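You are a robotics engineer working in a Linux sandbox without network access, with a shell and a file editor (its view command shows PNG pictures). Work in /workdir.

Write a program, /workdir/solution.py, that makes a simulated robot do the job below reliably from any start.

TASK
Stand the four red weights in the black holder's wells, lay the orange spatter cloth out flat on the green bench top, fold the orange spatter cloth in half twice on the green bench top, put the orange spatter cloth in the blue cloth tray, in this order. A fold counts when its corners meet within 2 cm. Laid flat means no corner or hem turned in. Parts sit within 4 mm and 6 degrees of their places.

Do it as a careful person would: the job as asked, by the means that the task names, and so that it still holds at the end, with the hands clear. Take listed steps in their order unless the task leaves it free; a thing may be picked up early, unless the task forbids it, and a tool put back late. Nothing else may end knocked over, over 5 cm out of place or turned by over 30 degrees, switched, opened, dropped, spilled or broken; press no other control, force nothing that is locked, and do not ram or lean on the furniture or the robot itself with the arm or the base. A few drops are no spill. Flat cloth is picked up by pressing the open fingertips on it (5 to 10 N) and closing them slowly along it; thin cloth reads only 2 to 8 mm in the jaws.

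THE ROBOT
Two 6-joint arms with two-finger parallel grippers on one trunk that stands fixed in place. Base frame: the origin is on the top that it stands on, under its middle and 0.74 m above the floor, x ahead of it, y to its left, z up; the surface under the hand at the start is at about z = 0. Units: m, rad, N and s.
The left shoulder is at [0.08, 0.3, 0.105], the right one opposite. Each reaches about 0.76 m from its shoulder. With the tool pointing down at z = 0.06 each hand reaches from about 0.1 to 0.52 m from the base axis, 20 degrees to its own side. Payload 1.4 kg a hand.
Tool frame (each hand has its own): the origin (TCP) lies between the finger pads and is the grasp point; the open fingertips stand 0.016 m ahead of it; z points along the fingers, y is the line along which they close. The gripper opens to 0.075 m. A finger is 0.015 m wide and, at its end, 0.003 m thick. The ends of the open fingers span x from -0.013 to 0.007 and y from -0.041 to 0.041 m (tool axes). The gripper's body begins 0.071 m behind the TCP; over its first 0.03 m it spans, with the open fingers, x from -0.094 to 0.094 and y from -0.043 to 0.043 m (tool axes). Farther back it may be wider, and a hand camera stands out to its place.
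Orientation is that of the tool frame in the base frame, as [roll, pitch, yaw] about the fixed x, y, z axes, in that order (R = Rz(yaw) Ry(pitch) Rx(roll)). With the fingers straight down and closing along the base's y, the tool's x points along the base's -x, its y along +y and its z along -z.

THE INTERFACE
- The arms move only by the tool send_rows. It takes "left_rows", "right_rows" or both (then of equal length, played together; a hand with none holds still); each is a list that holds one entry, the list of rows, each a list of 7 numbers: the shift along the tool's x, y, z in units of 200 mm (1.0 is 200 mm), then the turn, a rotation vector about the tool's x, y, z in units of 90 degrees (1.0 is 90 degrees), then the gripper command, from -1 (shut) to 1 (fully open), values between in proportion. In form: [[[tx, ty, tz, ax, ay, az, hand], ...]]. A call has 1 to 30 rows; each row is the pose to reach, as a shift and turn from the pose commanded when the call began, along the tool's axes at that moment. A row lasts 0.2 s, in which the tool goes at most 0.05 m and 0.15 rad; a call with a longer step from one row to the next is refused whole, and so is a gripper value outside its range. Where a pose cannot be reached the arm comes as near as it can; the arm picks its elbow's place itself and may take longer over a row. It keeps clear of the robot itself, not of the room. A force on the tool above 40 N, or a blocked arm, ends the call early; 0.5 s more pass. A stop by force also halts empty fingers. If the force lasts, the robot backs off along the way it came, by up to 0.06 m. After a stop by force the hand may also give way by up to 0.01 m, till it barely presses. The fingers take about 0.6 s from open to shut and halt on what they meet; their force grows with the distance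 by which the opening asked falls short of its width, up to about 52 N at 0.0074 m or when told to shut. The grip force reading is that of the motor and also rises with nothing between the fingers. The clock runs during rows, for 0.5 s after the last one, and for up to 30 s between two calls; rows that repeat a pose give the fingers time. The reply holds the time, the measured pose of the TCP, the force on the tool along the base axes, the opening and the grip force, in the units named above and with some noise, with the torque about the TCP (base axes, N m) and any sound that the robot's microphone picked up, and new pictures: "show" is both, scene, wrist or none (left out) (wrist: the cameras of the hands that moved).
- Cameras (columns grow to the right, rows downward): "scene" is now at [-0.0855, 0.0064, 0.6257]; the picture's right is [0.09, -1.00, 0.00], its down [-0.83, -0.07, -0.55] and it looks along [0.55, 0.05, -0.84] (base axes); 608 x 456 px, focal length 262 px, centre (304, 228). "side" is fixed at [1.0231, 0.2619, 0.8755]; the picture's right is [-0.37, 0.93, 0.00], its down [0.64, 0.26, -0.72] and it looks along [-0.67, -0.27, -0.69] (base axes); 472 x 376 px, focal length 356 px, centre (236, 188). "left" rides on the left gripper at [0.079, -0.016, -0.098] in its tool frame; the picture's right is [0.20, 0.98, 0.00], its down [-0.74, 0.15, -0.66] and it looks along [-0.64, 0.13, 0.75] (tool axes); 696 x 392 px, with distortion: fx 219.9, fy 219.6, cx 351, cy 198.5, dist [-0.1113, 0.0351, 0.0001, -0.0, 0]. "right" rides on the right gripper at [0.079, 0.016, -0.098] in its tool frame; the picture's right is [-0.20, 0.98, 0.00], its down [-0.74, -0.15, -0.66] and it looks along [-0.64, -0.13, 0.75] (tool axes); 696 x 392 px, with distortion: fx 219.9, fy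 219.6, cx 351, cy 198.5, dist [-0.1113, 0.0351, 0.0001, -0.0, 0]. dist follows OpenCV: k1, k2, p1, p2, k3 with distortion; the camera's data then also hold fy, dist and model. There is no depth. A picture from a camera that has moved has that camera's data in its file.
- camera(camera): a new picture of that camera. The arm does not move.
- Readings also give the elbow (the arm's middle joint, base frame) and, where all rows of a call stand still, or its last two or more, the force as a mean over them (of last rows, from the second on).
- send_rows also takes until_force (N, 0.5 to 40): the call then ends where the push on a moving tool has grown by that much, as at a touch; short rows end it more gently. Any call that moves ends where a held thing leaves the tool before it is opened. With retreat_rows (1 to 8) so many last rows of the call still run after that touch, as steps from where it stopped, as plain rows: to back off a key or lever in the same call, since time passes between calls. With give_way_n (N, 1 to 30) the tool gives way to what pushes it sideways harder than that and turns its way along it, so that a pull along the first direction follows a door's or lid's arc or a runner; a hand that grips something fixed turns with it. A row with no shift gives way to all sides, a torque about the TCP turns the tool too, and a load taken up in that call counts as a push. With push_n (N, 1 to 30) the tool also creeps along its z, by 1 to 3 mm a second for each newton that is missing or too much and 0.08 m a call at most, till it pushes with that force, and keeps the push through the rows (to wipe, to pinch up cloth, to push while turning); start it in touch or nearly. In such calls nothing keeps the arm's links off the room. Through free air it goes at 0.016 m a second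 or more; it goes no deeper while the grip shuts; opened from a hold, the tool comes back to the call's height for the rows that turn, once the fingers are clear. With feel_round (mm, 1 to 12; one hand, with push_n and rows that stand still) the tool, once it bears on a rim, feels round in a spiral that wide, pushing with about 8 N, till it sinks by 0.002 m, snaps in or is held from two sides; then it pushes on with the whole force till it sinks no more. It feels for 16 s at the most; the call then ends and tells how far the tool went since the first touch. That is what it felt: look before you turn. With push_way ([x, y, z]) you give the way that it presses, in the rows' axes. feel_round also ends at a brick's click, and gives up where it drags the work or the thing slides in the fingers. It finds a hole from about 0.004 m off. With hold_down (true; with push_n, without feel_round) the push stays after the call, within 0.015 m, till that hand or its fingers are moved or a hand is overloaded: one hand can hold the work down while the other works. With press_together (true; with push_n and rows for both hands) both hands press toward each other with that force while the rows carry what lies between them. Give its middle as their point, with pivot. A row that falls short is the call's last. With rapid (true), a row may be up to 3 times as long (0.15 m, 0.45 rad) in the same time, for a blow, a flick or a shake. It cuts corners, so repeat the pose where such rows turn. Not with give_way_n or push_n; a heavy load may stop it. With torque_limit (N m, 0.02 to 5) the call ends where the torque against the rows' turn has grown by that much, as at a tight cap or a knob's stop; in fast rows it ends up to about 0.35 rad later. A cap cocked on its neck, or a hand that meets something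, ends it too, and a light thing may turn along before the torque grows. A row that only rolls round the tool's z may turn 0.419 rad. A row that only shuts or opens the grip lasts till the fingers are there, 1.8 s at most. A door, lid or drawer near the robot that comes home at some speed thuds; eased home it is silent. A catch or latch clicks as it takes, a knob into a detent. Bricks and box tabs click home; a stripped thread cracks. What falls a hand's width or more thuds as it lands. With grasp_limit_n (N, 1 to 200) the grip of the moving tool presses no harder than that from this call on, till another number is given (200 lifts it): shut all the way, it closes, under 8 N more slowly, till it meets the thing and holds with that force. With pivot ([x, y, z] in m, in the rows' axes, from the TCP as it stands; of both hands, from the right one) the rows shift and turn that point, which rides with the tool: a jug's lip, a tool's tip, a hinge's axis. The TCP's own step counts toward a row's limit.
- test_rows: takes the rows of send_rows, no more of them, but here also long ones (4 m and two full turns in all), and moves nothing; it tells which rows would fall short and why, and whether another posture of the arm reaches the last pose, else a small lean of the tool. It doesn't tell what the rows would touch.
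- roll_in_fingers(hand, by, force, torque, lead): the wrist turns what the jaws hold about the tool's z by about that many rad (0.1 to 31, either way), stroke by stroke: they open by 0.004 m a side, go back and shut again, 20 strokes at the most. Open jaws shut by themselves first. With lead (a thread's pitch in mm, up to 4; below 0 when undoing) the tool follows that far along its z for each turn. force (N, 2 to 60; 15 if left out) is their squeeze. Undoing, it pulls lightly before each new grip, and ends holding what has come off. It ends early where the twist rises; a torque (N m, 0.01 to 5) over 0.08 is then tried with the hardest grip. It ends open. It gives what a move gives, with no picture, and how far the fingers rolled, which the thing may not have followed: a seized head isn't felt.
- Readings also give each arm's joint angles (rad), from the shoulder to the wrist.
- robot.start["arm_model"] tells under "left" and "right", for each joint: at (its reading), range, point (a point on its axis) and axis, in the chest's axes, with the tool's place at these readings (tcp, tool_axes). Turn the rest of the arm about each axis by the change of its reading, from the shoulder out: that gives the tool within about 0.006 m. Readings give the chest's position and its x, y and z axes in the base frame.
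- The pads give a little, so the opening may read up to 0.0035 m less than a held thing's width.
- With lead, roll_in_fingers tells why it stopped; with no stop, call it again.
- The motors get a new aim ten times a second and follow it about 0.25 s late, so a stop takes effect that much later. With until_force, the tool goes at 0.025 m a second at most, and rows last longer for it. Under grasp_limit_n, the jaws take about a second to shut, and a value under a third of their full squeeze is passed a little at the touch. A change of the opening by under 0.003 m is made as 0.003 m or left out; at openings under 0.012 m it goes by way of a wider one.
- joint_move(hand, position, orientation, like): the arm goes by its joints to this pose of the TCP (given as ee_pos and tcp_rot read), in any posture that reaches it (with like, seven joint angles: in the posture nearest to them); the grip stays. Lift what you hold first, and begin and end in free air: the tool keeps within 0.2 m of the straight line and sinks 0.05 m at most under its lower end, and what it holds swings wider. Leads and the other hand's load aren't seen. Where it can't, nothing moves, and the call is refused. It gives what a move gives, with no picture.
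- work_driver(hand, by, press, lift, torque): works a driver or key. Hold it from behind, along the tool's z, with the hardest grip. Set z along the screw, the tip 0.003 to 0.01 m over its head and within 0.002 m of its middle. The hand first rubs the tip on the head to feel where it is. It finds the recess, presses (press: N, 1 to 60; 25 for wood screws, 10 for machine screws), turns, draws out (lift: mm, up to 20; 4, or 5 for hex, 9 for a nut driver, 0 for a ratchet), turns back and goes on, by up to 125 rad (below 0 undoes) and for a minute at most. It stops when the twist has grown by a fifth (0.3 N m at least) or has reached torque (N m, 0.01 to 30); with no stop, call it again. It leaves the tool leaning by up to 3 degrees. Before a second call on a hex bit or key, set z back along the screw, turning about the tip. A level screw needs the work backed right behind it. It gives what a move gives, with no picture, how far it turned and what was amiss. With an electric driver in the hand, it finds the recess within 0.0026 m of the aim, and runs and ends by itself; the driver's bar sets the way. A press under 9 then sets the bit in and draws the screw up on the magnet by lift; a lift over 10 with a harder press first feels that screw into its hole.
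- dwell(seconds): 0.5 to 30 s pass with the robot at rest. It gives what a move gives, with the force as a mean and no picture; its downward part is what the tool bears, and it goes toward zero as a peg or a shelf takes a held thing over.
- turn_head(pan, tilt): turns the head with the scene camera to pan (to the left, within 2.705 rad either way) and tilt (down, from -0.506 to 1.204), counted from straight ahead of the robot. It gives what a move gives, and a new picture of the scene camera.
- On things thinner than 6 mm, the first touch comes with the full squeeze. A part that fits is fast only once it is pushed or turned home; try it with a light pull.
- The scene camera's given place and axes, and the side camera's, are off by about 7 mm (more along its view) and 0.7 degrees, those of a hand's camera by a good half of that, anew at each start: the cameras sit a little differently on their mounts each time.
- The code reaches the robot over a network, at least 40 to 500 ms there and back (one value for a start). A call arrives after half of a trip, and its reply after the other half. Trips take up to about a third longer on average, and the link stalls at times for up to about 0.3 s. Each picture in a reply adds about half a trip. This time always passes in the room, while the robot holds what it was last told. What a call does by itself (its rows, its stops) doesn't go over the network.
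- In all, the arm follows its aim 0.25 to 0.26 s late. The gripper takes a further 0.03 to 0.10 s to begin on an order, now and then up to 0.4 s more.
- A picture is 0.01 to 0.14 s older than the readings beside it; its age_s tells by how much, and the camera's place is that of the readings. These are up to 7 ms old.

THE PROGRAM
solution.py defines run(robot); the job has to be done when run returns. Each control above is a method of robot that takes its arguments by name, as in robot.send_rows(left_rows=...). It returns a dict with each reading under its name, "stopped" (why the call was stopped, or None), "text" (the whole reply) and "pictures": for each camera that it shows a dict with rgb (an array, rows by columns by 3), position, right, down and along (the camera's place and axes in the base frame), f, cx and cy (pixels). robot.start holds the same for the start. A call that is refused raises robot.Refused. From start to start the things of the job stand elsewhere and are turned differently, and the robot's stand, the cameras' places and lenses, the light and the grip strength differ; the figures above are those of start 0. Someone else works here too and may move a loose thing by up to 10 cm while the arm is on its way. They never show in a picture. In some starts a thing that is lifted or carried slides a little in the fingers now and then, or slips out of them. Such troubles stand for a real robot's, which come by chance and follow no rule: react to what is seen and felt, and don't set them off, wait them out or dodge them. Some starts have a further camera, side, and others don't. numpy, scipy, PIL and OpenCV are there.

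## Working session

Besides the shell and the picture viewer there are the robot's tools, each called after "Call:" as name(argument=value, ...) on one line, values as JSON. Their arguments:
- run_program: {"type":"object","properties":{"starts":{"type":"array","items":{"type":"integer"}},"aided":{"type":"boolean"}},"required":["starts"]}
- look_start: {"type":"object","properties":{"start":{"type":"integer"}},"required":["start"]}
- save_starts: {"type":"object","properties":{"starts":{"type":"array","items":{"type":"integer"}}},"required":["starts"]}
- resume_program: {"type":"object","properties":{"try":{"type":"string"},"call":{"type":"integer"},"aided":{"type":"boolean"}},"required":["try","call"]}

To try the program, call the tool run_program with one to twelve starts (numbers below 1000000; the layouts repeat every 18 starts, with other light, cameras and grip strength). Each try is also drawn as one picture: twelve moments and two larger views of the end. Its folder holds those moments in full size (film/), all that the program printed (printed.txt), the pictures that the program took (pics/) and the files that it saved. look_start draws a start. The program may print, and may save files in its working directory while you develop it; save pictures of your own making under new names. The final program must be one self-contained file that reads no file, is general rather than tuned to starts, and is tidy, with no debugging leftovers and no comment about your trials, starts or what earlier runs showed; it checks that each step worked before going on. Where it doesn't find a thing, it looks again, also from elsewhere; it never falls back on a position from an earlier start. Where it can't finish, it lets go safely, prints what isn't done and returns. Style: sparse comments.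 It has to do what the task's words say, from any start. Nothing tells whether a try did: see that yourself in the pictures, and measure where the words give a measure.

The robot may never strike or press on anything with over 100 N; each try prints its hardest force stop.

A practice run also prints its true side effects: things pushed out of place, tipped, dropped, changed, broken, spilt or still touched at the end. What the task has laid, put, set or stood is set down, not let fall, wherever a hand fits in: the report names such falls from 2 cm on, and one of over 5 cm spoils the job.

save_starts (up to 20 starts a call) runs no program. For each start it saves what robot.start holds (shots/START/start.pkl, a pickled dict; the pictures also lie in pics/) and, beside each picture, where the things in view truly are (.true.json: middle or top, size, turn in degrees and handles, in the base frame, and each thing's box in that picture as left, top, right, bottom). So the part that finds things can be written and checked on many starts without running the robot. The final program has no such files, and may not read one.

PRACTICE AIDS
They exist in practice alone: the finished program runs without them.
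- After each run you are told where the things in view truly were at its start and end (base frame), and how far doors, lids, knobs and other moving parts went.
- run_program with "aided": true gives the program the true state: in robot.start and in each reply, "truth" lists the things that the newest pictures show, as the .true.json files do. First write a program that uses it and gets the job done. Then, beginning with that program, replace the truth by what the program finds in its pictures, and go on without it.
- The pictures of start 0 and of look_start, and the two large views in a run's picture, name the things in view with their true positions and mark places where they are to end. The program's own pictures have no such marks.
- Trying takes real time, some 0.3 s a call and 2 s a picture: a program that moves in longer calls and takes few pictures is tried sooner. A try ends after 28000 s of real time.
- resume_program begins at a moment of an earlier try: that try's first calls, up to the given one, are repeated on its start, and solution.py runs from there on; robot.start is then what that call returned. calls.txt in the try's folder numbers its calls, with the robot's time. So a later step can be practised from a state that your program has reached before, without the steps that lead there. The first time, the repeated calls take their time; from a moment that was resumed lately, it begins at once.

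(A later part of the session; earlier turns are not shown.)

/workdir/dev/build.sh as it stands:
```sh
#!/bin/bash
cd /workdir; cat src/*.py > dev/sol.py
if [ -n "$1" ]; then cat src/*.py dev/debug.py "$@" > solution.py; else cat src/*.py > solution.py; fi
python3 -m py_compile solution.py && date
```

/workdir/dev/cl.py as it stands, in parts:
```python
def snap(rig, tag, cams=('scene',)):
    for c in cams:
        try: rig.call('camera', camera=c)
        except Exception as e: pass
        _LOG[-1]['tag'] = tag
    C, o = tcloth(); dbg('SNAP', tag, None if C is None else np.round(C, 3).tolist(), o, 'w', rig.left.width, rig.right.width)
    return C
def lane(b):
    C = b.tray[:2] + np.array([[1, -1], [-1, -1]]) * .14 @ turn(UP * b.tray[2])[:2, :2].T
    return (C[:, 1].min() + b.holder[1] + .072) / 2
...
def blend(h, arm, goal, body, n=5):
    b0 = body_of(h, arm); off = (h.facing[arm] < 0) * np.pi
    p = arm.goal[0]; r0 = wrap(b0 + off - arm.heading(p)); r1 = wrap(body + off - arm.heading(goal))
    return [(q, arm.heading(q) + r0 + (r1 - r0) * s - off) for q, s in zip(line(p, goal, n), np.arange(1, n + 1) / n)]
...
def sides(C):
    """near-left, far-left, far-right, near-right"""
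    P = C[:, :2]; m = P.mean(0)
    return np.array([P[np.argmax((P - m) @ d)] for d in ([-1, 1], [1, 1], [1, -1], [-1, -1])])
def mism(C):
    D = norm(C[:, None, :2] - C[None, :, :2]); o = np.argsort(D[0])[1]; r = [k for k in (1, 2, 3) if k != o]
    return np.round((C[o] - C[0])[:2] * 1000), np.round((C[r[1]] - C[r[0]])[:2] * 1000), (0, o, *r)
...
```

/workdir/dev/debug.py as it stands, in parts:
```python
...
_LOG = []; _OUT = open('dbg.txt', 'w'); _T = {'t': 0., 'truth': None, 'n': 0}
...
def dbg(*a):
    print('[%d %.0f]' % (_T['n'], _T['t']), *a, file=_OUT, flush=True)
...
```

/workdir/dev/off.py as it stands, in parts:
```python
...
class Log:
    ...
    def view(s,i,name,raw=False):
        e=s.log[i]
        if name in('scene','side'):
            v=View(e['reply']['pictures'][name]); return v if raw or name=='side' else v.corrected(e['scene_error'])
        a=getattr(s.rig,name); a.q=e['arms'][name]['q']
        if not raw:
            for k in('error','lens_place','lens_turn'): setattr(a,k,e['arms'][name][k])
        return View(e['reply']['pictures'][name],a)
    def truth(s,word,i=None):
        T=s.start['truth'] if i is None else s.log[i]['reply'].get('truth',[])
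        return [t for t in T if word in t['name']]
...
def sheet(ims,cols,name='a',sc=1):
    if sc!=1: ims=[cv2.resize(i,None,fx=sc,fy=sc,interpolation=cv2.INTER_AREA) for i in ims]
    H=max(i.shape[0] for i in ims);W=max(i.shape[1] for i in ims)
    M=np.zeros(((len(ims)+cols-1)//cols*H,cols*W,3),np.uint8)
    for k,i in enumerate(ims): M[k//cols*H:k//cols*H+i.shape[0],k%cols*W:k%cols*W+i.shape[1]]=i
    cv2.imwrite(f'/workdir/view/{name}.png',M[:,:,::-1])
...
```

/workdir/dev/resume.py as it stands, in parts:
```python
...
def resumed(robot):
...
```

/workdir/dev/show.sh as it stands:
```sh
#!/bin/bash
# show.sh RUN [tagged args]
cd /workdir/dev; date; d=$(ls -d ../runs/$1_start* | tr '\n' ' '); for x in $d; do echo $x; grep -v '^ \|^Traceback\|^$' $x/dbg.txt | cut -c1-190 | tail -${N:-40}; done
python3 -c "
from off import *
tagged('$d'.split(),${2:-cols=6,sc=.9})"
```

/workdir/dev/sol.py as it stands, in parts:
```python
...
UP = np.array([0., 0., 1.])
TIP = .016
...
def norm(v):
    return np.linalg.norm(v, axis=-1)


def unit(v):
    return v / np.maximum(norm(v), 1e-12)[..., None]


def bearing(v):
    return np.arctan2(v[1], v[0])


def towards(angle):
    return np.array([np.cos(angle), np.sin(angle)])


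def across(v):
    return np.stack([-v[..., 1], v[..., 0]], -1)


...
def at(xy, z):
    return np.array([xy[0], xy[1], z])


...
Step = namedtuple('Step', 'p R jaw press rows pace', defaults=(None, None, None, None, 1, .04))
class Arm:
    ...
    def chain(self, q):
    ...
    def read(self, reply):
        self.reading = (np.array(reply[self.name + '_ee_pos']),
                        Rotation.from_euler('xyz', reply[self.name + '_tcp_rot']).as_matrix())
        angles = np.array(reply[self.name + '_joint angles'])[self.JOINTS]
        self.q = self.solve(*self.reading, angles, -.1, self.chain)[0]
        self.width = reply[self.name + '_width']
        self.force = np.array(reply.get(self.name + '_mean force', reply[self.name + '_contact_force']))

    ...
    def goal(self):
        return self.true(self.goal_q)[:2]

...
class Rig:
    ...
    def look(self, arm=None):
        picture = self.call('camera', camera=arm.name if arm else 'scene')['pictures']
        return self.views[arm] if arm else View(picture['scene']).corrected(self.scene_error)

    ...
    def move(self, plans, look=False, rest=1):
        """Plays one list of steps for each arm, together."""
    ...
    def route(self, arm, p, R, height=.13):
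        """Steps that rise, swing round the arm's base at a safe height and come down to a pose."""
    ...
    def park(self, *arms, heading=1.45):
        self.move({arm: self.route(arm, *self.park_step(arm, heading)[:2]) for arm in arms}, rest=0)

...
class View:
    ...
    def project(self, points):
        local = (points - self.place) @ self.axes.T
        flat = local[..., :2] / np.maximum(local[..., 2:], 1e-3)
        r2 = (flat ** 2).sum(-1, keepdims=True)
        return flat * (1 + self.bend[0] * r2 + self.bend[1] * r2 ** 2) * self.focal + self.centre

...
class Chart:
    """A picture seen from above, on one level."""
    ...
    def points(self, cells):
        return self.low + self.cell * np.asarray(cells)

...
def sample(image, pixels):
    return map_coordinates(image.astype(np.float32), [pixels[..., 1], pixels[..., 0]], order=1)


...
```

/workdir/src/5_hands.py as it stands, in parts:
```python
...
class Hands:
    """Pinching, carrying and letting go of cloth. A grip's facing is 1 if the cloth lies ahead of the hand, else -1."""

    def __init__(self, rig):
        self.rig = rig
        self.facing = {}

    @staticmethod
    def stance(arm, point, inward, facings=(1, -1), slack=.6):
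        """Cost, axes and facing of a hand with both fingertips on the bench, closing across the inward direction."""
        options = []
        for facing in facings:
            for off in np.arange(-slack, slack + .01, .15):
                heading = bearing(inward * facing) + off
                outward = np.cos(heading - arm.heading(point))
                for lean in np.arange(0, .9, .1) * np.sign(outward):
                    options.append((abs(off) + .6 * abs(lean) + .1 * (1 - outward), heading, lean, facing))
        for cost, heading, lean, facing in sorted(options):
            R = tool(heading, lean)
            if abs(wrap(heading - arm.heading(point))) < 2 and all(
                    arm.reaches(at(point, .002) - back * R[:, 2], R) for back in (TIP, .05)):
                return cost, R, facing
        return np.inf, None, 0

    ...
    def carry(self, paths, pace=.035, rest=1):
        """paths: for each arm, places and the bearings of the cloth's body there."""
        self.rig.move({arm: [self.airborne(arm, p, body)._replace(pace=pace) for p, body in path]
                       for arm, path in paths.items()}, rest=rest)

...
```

View /workdir/view/a.png

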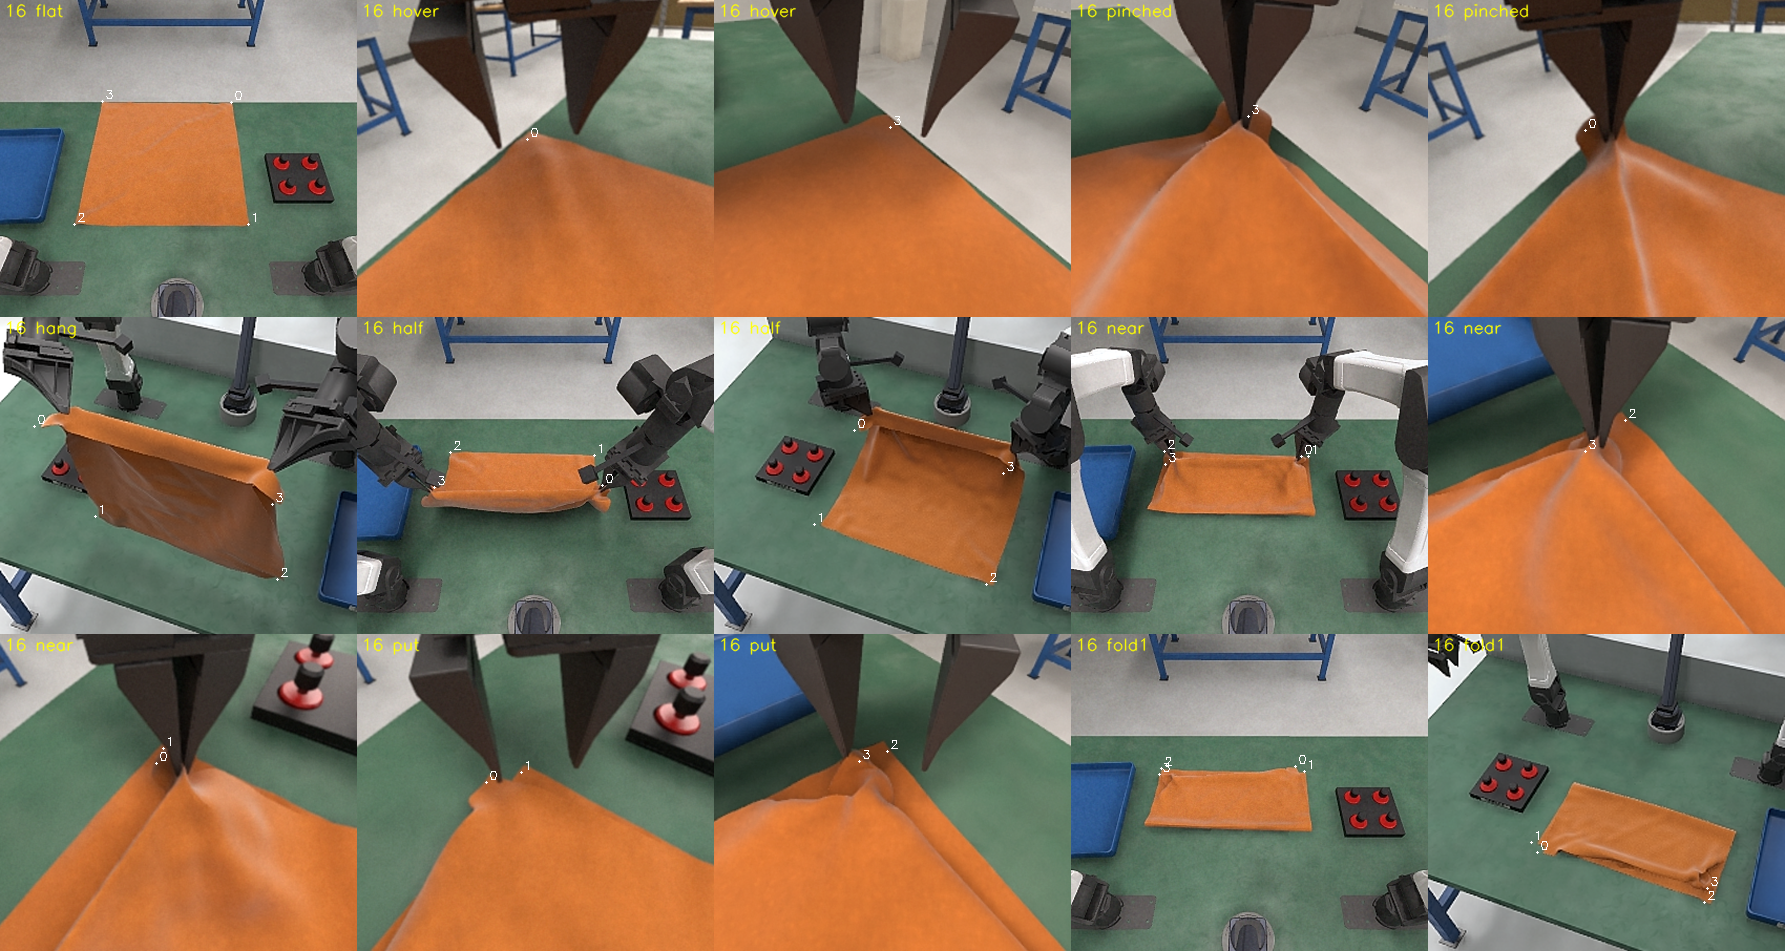

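```bash
cd /workdir; cat > src/2_vision_cloth.py <<'E'


class Patch:
    """The cloth's outline on one level, as far as a picture shows it."""

    def __init__(self, view, z=.002, cell=.002, centre=(.35, 0.), half=(.4, .75)):
        self.chart = chart = Chart(view, z, cell, np.subtract(centre, half), np.add(centre, half))
        count, labels, stats, _ = cv2.connectedComponentsWithStats((chart['orange'] > .5).astype(np.uint8))
        areas = stats[:, cv2.CC_STAT_AREA] * (np.arange(count) > 0)
        self.mask = (areas >= max(.15 * areas.max(), 20))[labels]
        self.area = self.mask.sum() * cell ** 2
        contours = cv2.findContours(self.mask.astype(np.uint8), cv2.RETR_EXTERNAL, cv2.CHAIN_APPROX_NONE)[0]
        cells = np.vstack([np.zeros((0, 1, 2), int), *contours])[:, 0]
        ground = cv2.dilate((chart['green'] + chart['blue'] > .5).astype(np.uint8), np.ones((5, 5)))
        self.rim = chart.points(cells)
        self.edge = self.rim[ground[cells[:, 1], cells[:, 0]] > 0]

    def line(self, start, way, length, width=.015):
        """The piece of edge near a stretch, as a point and a direction, or None."""
        for width in (width, width / 2, .003):
            along, aside = (self.edge - start) @ way, (self.edge - start) @ across(way)
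            near = (along > .008) & (along < length) & (np.abs(aside) < width)
            if near.sum() * self.chart.cell < .012 or np.ptp(along[near]) < .3 * length:
                return None
            slope, offset = np.polyfit(along[near], aside[near], 1)
            start, way = start + offset * across(way), unit(way + slope * across(way))
        return start, way

    def corner(self, tip, inward, length=.07, width=.02):
        """The tip and the inward direction of a right-angled corner near a guess, or None."""
        for width in (width, .008):
            lines = [self.line(tip, towards(bearing(inward) + side * np.pi / 4), length, width) for side in (-1, 1)]
            if None in lines or abs(lines[0][1] @ lines[1][1]) > .45:
                return None
            (a, u), (b, v) = lines
            tip, inward = a + u * ((b - a) @ across(v)) / (u @ across(v)), unit(u + v)
        return tip, inward
E
cd dev; ./build.sh >/dev/null; python3 - <<'E'
from off import *
import time
for d in ('../runs/016_start16','../runs/017_start16'):
  L=Log(d)
  for i,e in enumerate(L.log):
    if e.get('tag') in('flat','half','hover'):
        for cam in e['reply']['pictures']:
            if cam=='side':continue
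            T=L.truth('spatter',i); C=np.array(T[0]['own_corners']); v=L.view(i,cam)
            t=time.time()
            for c in C:
                if c[2]>.01 or (cam!='scene' and norm(c-v.hand[0])>.1): continue
                P=Patch(v) if cam=='scene' else Patch(v,cell=.001,centre=c[:2],half=(.1,.1))
                r=P.corner(c[:2]+.004,np.sign(C.mean(0)-c)[:2]/2**.5)
                print(d[8:11],e['tag'],cam,c,None if r is None else ((r[0]-c[:2])*1000).round(1),None if r is None else np.degrees(bearing(r[1])).round(),round(P.area,4))
            print('   t',time.time()-t)
E
```

```text
016 flat scene [ 0.592 -0.172  0.001] None None 0.1662
016 flat scene [ 0.179 -0.169  0.005] None None 0.1662
016 flat scene [0.18  0.241 0.002] None None 0.1662
016 flat scene [0.596 0.237 0.002] None None 0.1662
   t 0.10721921920776367
   t 4.601478576660156e-05
   t 3.933906555175781e-05
017 flat scene [ 0.592 -0.172  0.001] None None 0.1662
017 flat scene [ 0.179 -0.169  0.005] None None 0.1662
017 flat scene [0.18  0.241 0.002] None None 0.1662
017 flat scene [0.596 0.237 0.002] None None 0.1662
   t 0.09741401672363281
017 hover right [ 0.592 -0.172  0.001] None None 0.0111
   t 0.0039331912994384766
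017 hover left [0.596 0.237 0.002] None None 0.0128
   t 0.003435850143432617
017 half scene [ 0.445 -0.172  0.001] None None 0.0663
017 half scene [0.456 0.242 0.001] None None 0.0663
   t 0.04719829559326172
```

```bash
cd /workdir/dev; python3 - <<'E'
from off import *
L=Log('../runs/017_start16'); v=L.view(1,'scene'); P=Patch(v); print(len(P.rim),len(P.edge),P.edge.min(0),P.edge.max(0))
print(P.line(np.array([.179,-.169]),towards(0),.07), P.line(np.array([.179,-.169]),towards(np.pi/2),.07))
ch=P.chart
im=np.dstack([ch['orange'],ch['green'],ch['black']])*255
for p in ch.cells(P.edge).round().astype(int): im[p[1],p[0]]=255
sheet([im[250:550].astype(np.uint8)],1,sc=3)
E
```

```text
803 47 [ 0.178 -0.174] [0.408 0.238]
None None
```

View /workdir/view/a.png

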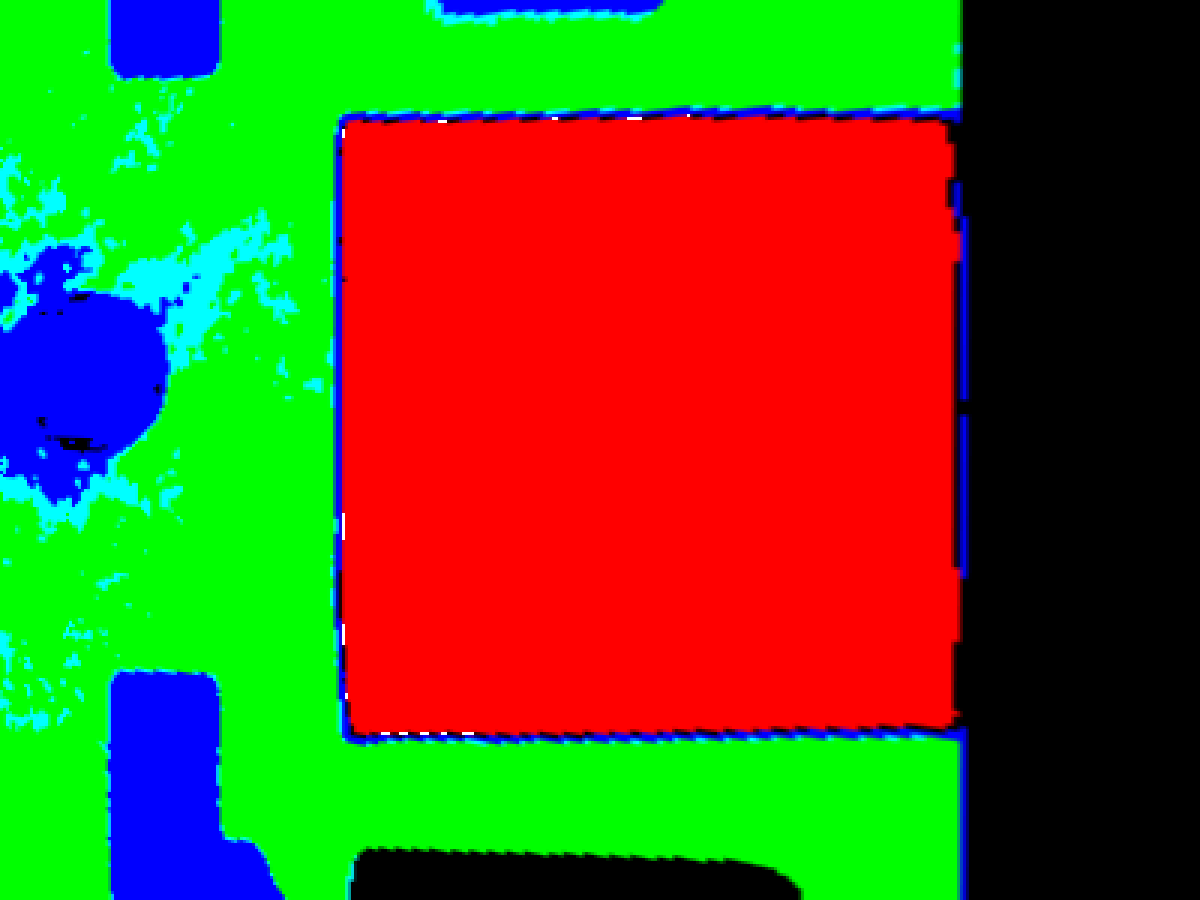

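```bash
cd /workdir; python3 - <<'E'
s=open('src/2_vision_cloth.py').read()
s=s.replace('''        ground = cv2.dilate((chart['green'] + chart['blue'] > .5).astype(np.uint8), np.ones((5, 5)))
        self.rim = chart.points(cells)
        self.edge = self.rim[ground[cells[:, 1], cells[:, 0]] > 0]
''','''        dark = cv2.erode((view.masks['black'] & ~view.masks['green']).astype(np.uint8), np.ones((4, 4)))
        clear = np.pad(1 - cv2.dilate(dark, np.ones((11, 11)))[3:-3, 3:-3], 3)
        self.rim = chart.points(cells)
        self.edge = self.rim[sample(clear, chart.pixels[cells[:, 1], cells[:, 0]]) > .5]
''')
open('src/2_vision_cloth.py','w').write(s)
E
cd dev; ./build.sh >/dev/null; cat > t_corner.py <<'E'
from off import *
for d in sys.argv[1:]:
  L=Log(d)
  for i,e in enumerate(L.log):
    if e.get('tag') in('flat','half','hover'):
        for cam in e['reply']['pictures']:
            if cam=='side':continue
            T=L.truth('spatter',i); C=np.array(T[0]['own_corners']); v=L.view(i,cam)
            for c in C:
                if c[2]>.01 or (cam!='scene' and norm(c-v.hand[0])>.1): continue
                P=Patch(v) if cam=='scene' else Patch(v,cell=.001,centre=c[:2],half=(.1,.1))
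                r=P.corner(c[:2]+.004,np.sign(C.mean(0)-c)[:2]/2**.5)
                print(d[8:11],e['tag'],cam,c,None if r is None else ((r[0]-c[:2])*1000).round(1),None if r is None else np.degrees(bearing(r[1])).round(),round(P.area,4))
E
python3 t_corner.py ../runs/013_start16 ../runs/017_start16
```

```text
013 hover right [ 0.536 -0.192  0.001] [ 3.  -7.4] 135.0 0.0113
013 hover left [0.519 0.22  0.002] [ 5.5 12.9] -130.0 0.0121
013 hover right [ 0.345 -0.173  0.005] [ 1.7 -4.1] 47.0 0.0086
013 hover left [0.325 0.238 0.003] [7.1 9.4] -45.0 0.009
017 flat scene [ 0.592 -0.172  0.001] [-8.7  3.1] 136.0 0.1662
017 flat scene [ 0.179 -0.169  0.005] [-1.   0.3] 45.0 0.1662
017 flat scene [0.18  0.241 0.002] [ 4.2 -3.7] -48.0 0.1662
017 flat scene [0.596 0.237 0.002] [-14.2  -5.3] -133.0 0.1662
017 hover right [ 0.592 -0.172  0.001] [4.2 6.2] 140.0 0.0111
017 hover left [0.596 0.237 0.002] [ 7.  18.7] -134.0 0.0128
017 half scene [ 0.445 -0.172  0.001] None None 0.0663
017 half scene [0.456 0.242 0.001] [ -0.8 -11.6] -140.0 0.0663
```

```bash
cd /workdir/dev; python3 - <<'E'
from off import *
ims=[]
for d,tag in (('../runs/017_start16','hang'),('../runs/010_start16','edge'),('../runs/016_start16','doubled')):
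  L=Log(d)
  for i,e in enumerate(L.log):
    if e.get('tag')==tag and 'side' in e['reply']['pictures']:
        v=L.view(i,'side')
        for a in L.rig.arms:
            p,R=a.chain(e['arms'][a.name]['q']+e['arms'][a.name]['error'][:6])[:2]
            u=v.project(p).astype(int); x,y=np.clip(u-[35,45],0,None)
            im=cv2.resize(np.clip(v.rgb[y:y+70,x:x+70]*1.5,0,255).astype(np.uint8),None,fx=7,fy=7,interpolation=cv2.INTER_CUBIC)
            for P,c in (([[.007,0,.016],[-.013,0,.016]],(255,255,0)),([[.094,0,-.071],[-.094,0,-.071]],(0,255,255))):
                for k,q in enumerate(v.project(p+np.array(P)@R.T)): cv2.circle(im,tuple(((q-[x,y]+.5)*7).astype(int)),3+2*(k==0),c,-1)
            ims.append(im)
sheet(ims,3)
E
```

```text
(no output)
```

View /workdir/view/a.png

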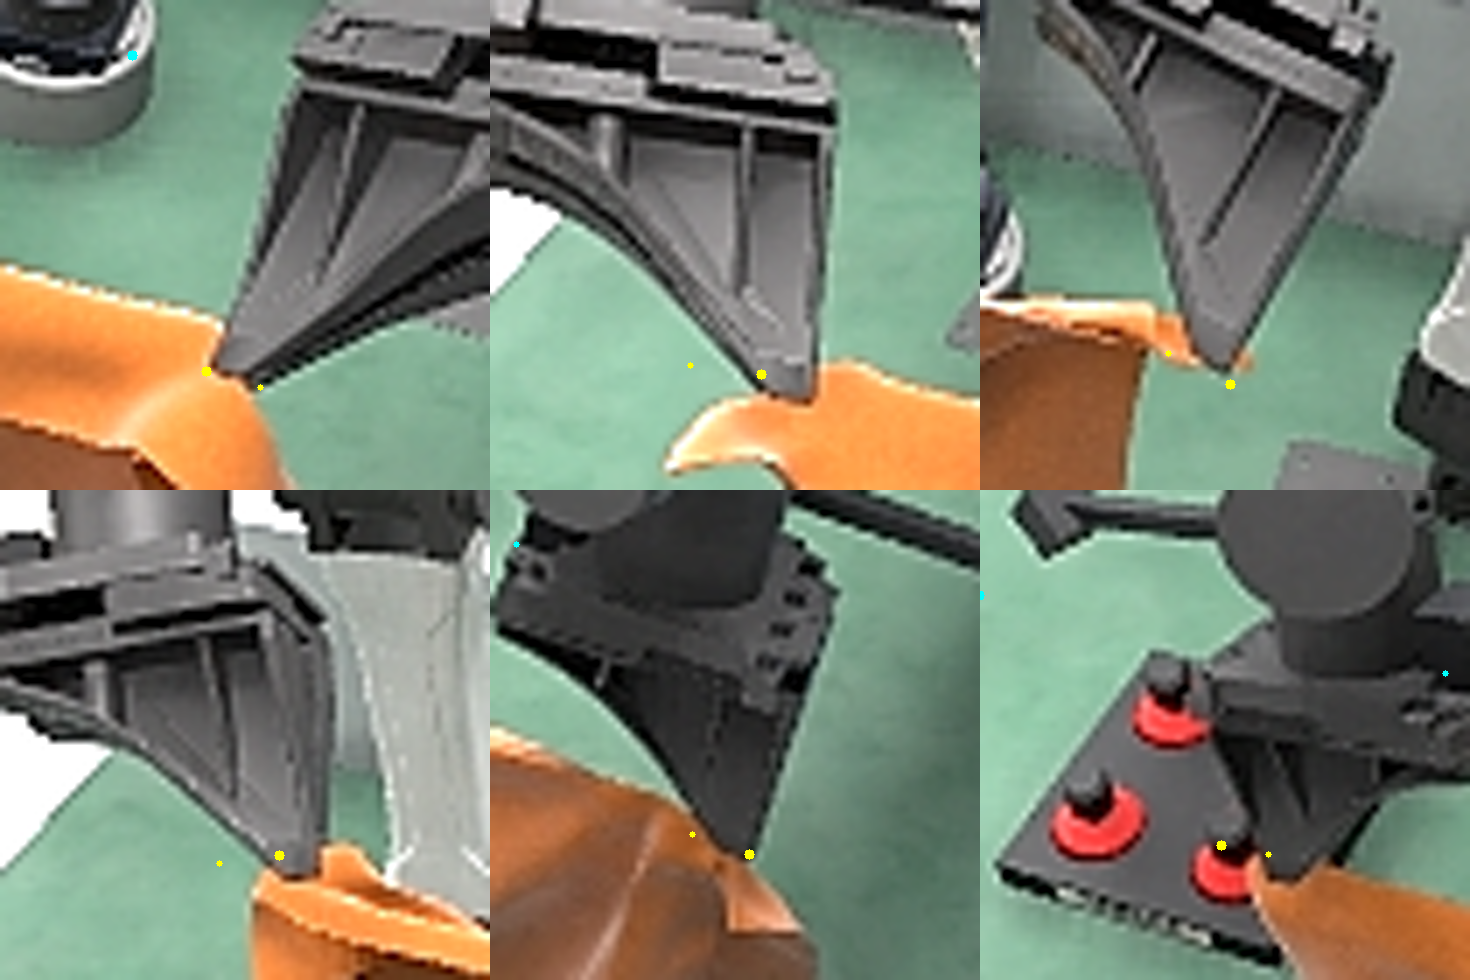

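```bash
cd /workdir; python3 - <<'E'
s=open('src/5_hands.py').read()
a=s.index("    @staticmethod\n    def touching"); b=s.index("    @staticmethod\n    def nearest_axes")
s=s[:a]+'''    @staticmethod
    def toe(R):
        """The lowest point of the fingers' ends, from the TCP."""
        return R @ [.001 - .006 * np.clip(R[2, 0] / .08, -1, 1), 0., TIP]

    def touching(self, point, R, back=0.):
        return at(point, 0.) - self.toe(R) - back * R[:, 2]

'''+s[b:]
open('src/5_hands.py','w').write(s)
E
cat >> dev/cl.py <<'E'
def tag(t): _LOG[-1]['tag'] = t
def see_corner(view, tip, inward, z, width=.025):
    return Patch(view, z, .001, tip, (.11, .11)).corner(tip, inward, width=width)
def pinch_corners(h, targets, depth=.022, jaw=.04, press=7., facings=(1, -1), slack=.3):
    rig = h.rig; st = {}; h.level = {}
    for a, (tip, inward) in targets.items():
        cost, R, h.facing[a] = h.stance(a, tip + depth * inward, inward, facings, slack=slack); dbg('stance', a.name, tip, cost, h.facing[a])
        st[a] = [tip + depth * inward, R, tip, inward]
    rig.move({a: rig.route(a, h.touching(s[0], s[1], .035), s[1]) + [Step(jaw=jaw)] for a, s in st.items()}, look=True); tag('hover')
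    for a, s in st.items():
        c = see_corner(rig.views[a], s[2], s[3], .002); dbg('hover', a.name, c)
        if c: s[0], s[2] = c[0] + depth * c[1], c[0]
    todo = list(st)
    for k in range(3):
        rig.move({a: [Step(h.touching(st[a][0], st[a][1]) + .012 * UP, press=0.), Step(h.touching(st[a][0], st[a][1]), pace=.006), Step(press=press, rows=2)] for a in todo}, look=True, rest=1); tag('touch')
        for a in list(todo):
            s = st[a]; p, R = a.pose; toe = p + h.toe(R); h.level[a] = toe[2]
            c = see_corner(rig.views[a], s[2], s[3], toe[2] + .001)
            miss = c[0] + depth * c[1] - toe[:2] if c else np.zeros(2); dbg('touch', a.name, c, 'toe', toe, 'miss', miss)
            if norm(miss) < .003 or k == 2: todo.remove(a)
            else: s[0], s[2] = s[0] + miss, c[0]
        if not todo: break
        rig.move({a: [Step(a.goal[0] + .012 * UP, press=0.)] for a in todo}, rest=0)
    close(h, st, press)
    return st
def close(h, st, press=7., rows=10):
    rig = h.rig
    try: rig.move({a: [Step(jaw=0., rows=rows), Step(rows=2)] for a in st}, rest=0)
    except Stopped:
        rig.move({a: [Step(h.touching(s[0], s[1]), s[1], 0., press), Step(rows=3)] for a, s in st.items()}, rest=0)
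    rig.move({a: [Step(press=0.), Step(h.touching(s[0], s[1], .025), pace=.015)] for a, s in st.items()}, rest=0, look=True); tag('pinched')
    dbg('pinched', [(a.name, a.width) for a in st])
E
cat > dev/e_c5.py <<'E'
@guarded
def run(robot):
    rig, b = resumed(robot); h = Hands(rig); A, B = rig.arms; mid = lane(b); dbg('mid', mid)
    C = snap(rig, 'flat'); Q = sides(C); D = .022
    pinch_corners(h, {A: (Q[1], unit(Q[3] - Q[1])), B: (Q[2], unit(Q[0] - Q[2]))}, facings=(-1,), depth=D)
    span = .41 - 2 * D * .707 - .012
    def both(x, z, n=4, body=-.7): return {a: blend(h, a, np.array([x, mid + a.side * span / 2, z]), -a.side * (np.pi / 2 - body), n) for a in rig.arms}
    h.carry(both(.46, .25)); h.carry(both(.5, .45), rest=4)
    snap(rig, 'hang', ('side',))
    h.carry(both(.48, .41, 2), rest=0, pace=.025); h.carry(both(.22, .17, 5), pace=.025)
    C = snap(rig, 'half', ('scene',))
    low = C[np.argsort(C[:, 2])[:2], :2]; l, r = low[np.argsort(-low[:, 1])]; e = unit(r - l); n = -across(e)
    tips = {A: l, B: r}; inw = {a: unit(n + a.side * e) for a in rig.arms}
    def to(back, z, k=3): return {a: blend(h, a, at(tips[a] + D * inw[a] + back * n + a.side * .006 * e, z), bearing(inw[a]), k) for a in rig.arms}
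    h.carry(to(.19, .21, 2), rest=0, pace=.025); h.carry(to(.06, .09), pace=.02)
    for a in rig.arms:
        v = rig.look(a); tag('near'); c = see_corner(v, tips[a], inw[a], h.level[a] + .001); dbg('target', a.name, tips[a], c)
        if c: tips[a] = c[0]
    st = {a: (tips[a] + D * inw[a], h.stance(a, tips[a] + D * inw[a], inw[a], (-1,), slack=.3)[1]) for a in rig.arms}
    rig.move({a: [Step(h.touching(p - .004 * n + a.side * .004 * e, R) + .025 * UP, R, pace=.015), Step(h.touching(p + a.side * .004 * e, R) + (h.level[a] + .003) * UP, pace=.006)] for a, (p, R) in st.items()}, look=True, rest=2); tag('down')
    snap(rig, 'down', ('side',))
    rig.move({A: [Step(press=4., rows=2), Step(jaw=.04, rows=8), Step(press=0.), Step(A.goal[0] + .04 * UP, pace=.015)],
              B: [Step(), Step(jaw=.04, rows=8), Step(press=0.), Step(B.goal[0] + .04 * UP, pace=.015)]}, look=True); tag('put')
    rig.park(*rig.arms); C = snap(rig, 'fold1', ('scene', 'side')); dbg(mism(C))
E
python3 dev/resume.py 016_start16 160 dev/cl.py dev/e_c5.py
```

```text
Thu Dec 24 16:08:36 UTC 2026
```

Call:
resume_program(try="016_start16", call=160, aided=true)

```text
start 16: the program ran to its end; ended at 444 s after 26 calls; force stops 0; side effects: none; picture: runs/018_start16/film.png
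truly, at the start (base frame, m): red cloth weight middle [0.436, -0.221, 0.023], turned 67.0 degrees; red cloth weight middle [0.447, -0.362, 0.023], turned 47.0 degrees; red cloth weight middle [0.516, -0.195, 0.023], turned -90.0 degrees; red cloth weight middle [0.505, -0.441, 0.023], turned 49.0 degrees; orange spatter cloth middle [0.265, 0.1, 0.022], its own corners [[0.245, -0.031, 0.001], [0.344, 0.072, 0.002], [0.155, 0.233, 0.001], [0.251, -0.006, 0.033]], 19% lying open; green bench top top [0.235, 0.05, 0.0], turned 90.0 degrees; cloth tray top [0.318, 0.458, 0.004], turned 92.0 degrees; blue cloth tray middle [0.318, 0.458, 0.015], turned 92.0 degrees
truly, at the end (base frame, m): red cloth weight middle [0.272, -0.274, 0.028], turned 73.0 degrees; red cloth weight middle [0.273, -0.346, 0.028], turned 44.0 degrees; red cloth weight middle [0.346, -0.273, 0.028], turned -97.0 degrees; red cloth weight middle [0.345, -0.347, 0.028], turned 57.0 degrees; orange spatter cloth middle [0.387, -0.008, 0.005], its own corners [[0.508, -0.19, 0.011], [0.523, -0.177, 0.001], [0.396, 0.194, 0.001], [0.437, 0.186, 0.01]], 43% lying open; green bench top top [0.235, 0.05, 0.0], turned 90.0 degrees; cloth tray top [0.318, 0.458, 0.004], turned 92.0 degrees; blue cloth tray middle [0.318, 0.458, 0.015], turned 92.0 degrees
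```

```bash
/workdir/dev/show.sh 018 "cols=6,sc=.9"
```

```text
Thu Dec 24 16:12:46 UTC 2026
../runs/018_start16
[161 0] mid 0.03672539213484282
[162 0] SNAP flat [[0.592, -0.172, 0.001], [0.179, -0.169, 0.005], [0.18, 0.241, 0.002], [0.596, 0.237, 0.002]] 0.98 w 0.0749 0.0749
[162 0] stance left [0.596 0.237] 0.2195358301491369 -1
[162 0] stance right [ 0.592 -0.172] 0.29091323597825036 -1
[163 392] hover left (array([0.6021, 0.2556]), array([-0.7038, -0.7104]))
[163 392] hover right (array([ 0.596 , -0.1742]), array([-0.6571,  0.7538]))
[164 395] touch left (array([0.5994, 0.2464]), array([-0.7152, -0.6989])) toe [0.5869 0.2418 0.0059] miss [-0.0032 -0.0108]
[164 395] touch right (array([ 0.5883, -0.1547]), array([-0.6929,  0.721 ])) toe [ 0.5795 -0.1563  0.0047] miss [-0.0064  0.0175]
[166 398] touch left (array([0.5975, 0.247 ]), array([-0.7014, -0.7127])) toe [0.5807 0.2268 0.0065] miss [0.0014 0.0045]
[166 398] touch right None toe [ 0.5734 -0.1375  0.0049] miss [0. 0.]
[168 400] touch left (array([0.5976, 0.2492]), array([-0.7055, -0.7087])) toe [0.582  0.23   0.0068] miss [0.0001 0.0036]
[170 410] pinched [('left', 0.0014), ('right', 0.0021)]
[173 417] SNAP hang [[0.519, -0.168, 0.441], [0.523, -0.172, 0.05], [0.491, 0.234, 0.053], [0.518, 0.224, 0.451]] 0.11 w 0.0014 0.0021
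[176 422] SNAP half [[0.237, -0.17, 0.159], [0.493, -0.187, 0.001], [0.424, 0.217, 0.001], [0.235, 0.227, 0.161]] 0.65 w 0.0014 0.0021
[179 427] target left [0.424 0.217] (array([0.4218, 0.2118]), array([-0.6672, -0.7448]))
[180 427] target right [ 0.493 -0.187] (array([ 0.5021, -0.1977]), array([-0.7116,  0.7026]))
[182 430] SNAP down [[0.498, -0.196, 0.007], [0.519, -0.178, 0.001], [0.383, 0.197, 0.001], [0.42, 0.193, 0.01]] 0.43 w 0.0014 0.0021
[186 444] SNAP fold1 [[0.508, -0.19, 0.011], [0.523, -0.177, 0.001], [0.396, 0.194, 0.001], [0.437, 0.186, 0.01]] 0.43 w 0.0395 0.0403
[186 444] (array([15., 13.]), array([41., -8.]), (0, np.int64(1), 2, 3))
[186 444] real 194
```

View /workdir/view/a.png

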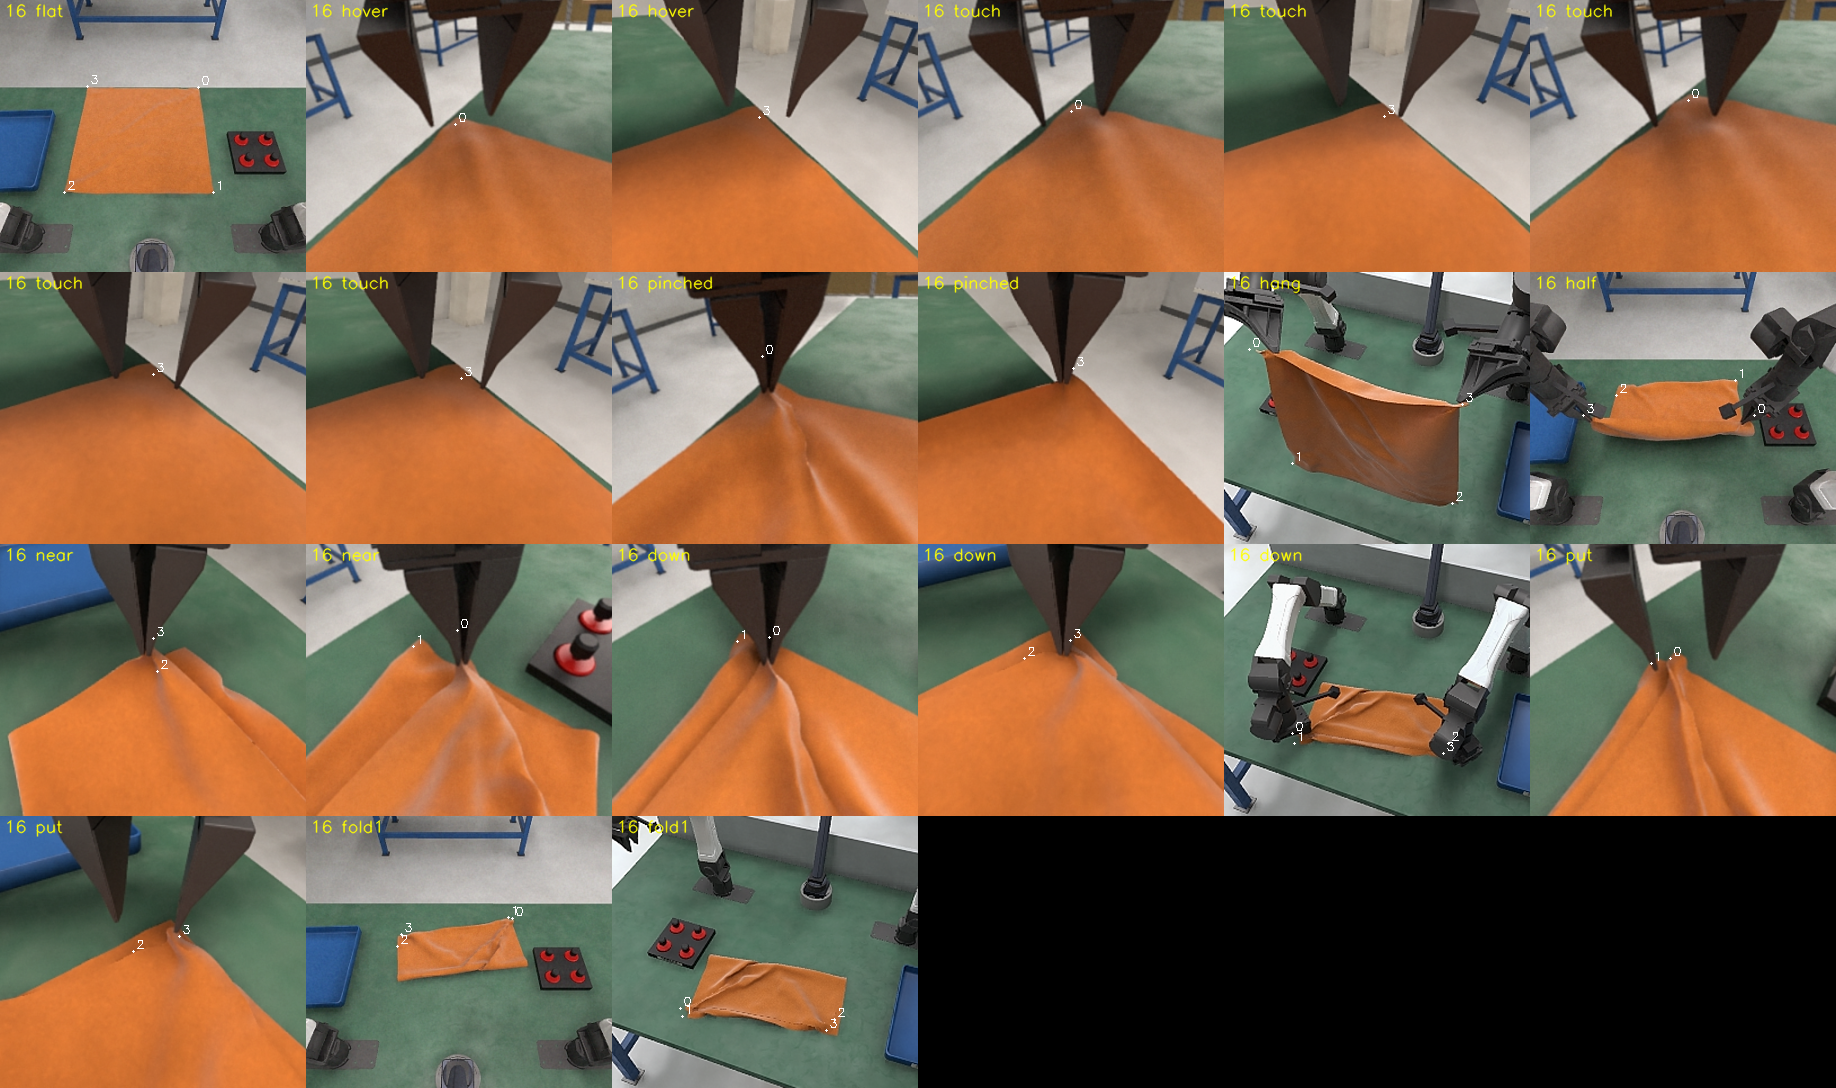

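```bash
cd /workdir && ls && wc -l src/* dev/* && cat src/1_core.py
```

```text
__pycache__
dev
pics
runs
shots
solution.py
src
start0
view
     310 src/1_core.py
     213 src/2_vision.py
      38 src/2_vision_cloth.py
     136 src/3_setup.py
     198 src/4_weights.py
      77 src/5_hands.py
      14 dev/_state.py
       4 dev/build.sh
   85589 dev/cal.pkl
     135 dev/cl.py
      58 dev/debug.py
      19 dev/e_c1.py
      15 dev/e_c2.py
      29 dev/e_c3.py
      17 dev/e_c4.py
      24 dev/e_c5.py
      18 dev/e_cal.py
      20 dev/e_map.py
       8 dev/e_w.py
      34 dev/kin.py
      97 dev/l.py
      63 dev/lib0.py
      12 dev/mont.py
      15 dev/mt.py
      60 dev/off.py
      31 dev/resume.py
       6 dev/show.sh
     972 dev/sol.py
       0 dev/src_w_ok
      22 dev/t1.py
       9 dev/t10.py
      39 dev/t2.py
      10 dev/t3.py
      17 dev/t4.py
      10 dev/t5.py
      16 dev/t6.py
      22 dev/t7.py
      18 dev/t8.py
      15 dev/t9.py
      13 dev/t_corner.py
      24 dev/trace.py
      13 dev/truths.py
      43 dev/vis0.py
   88483 totalwc: dev/src_w_ok: Is a directory
```

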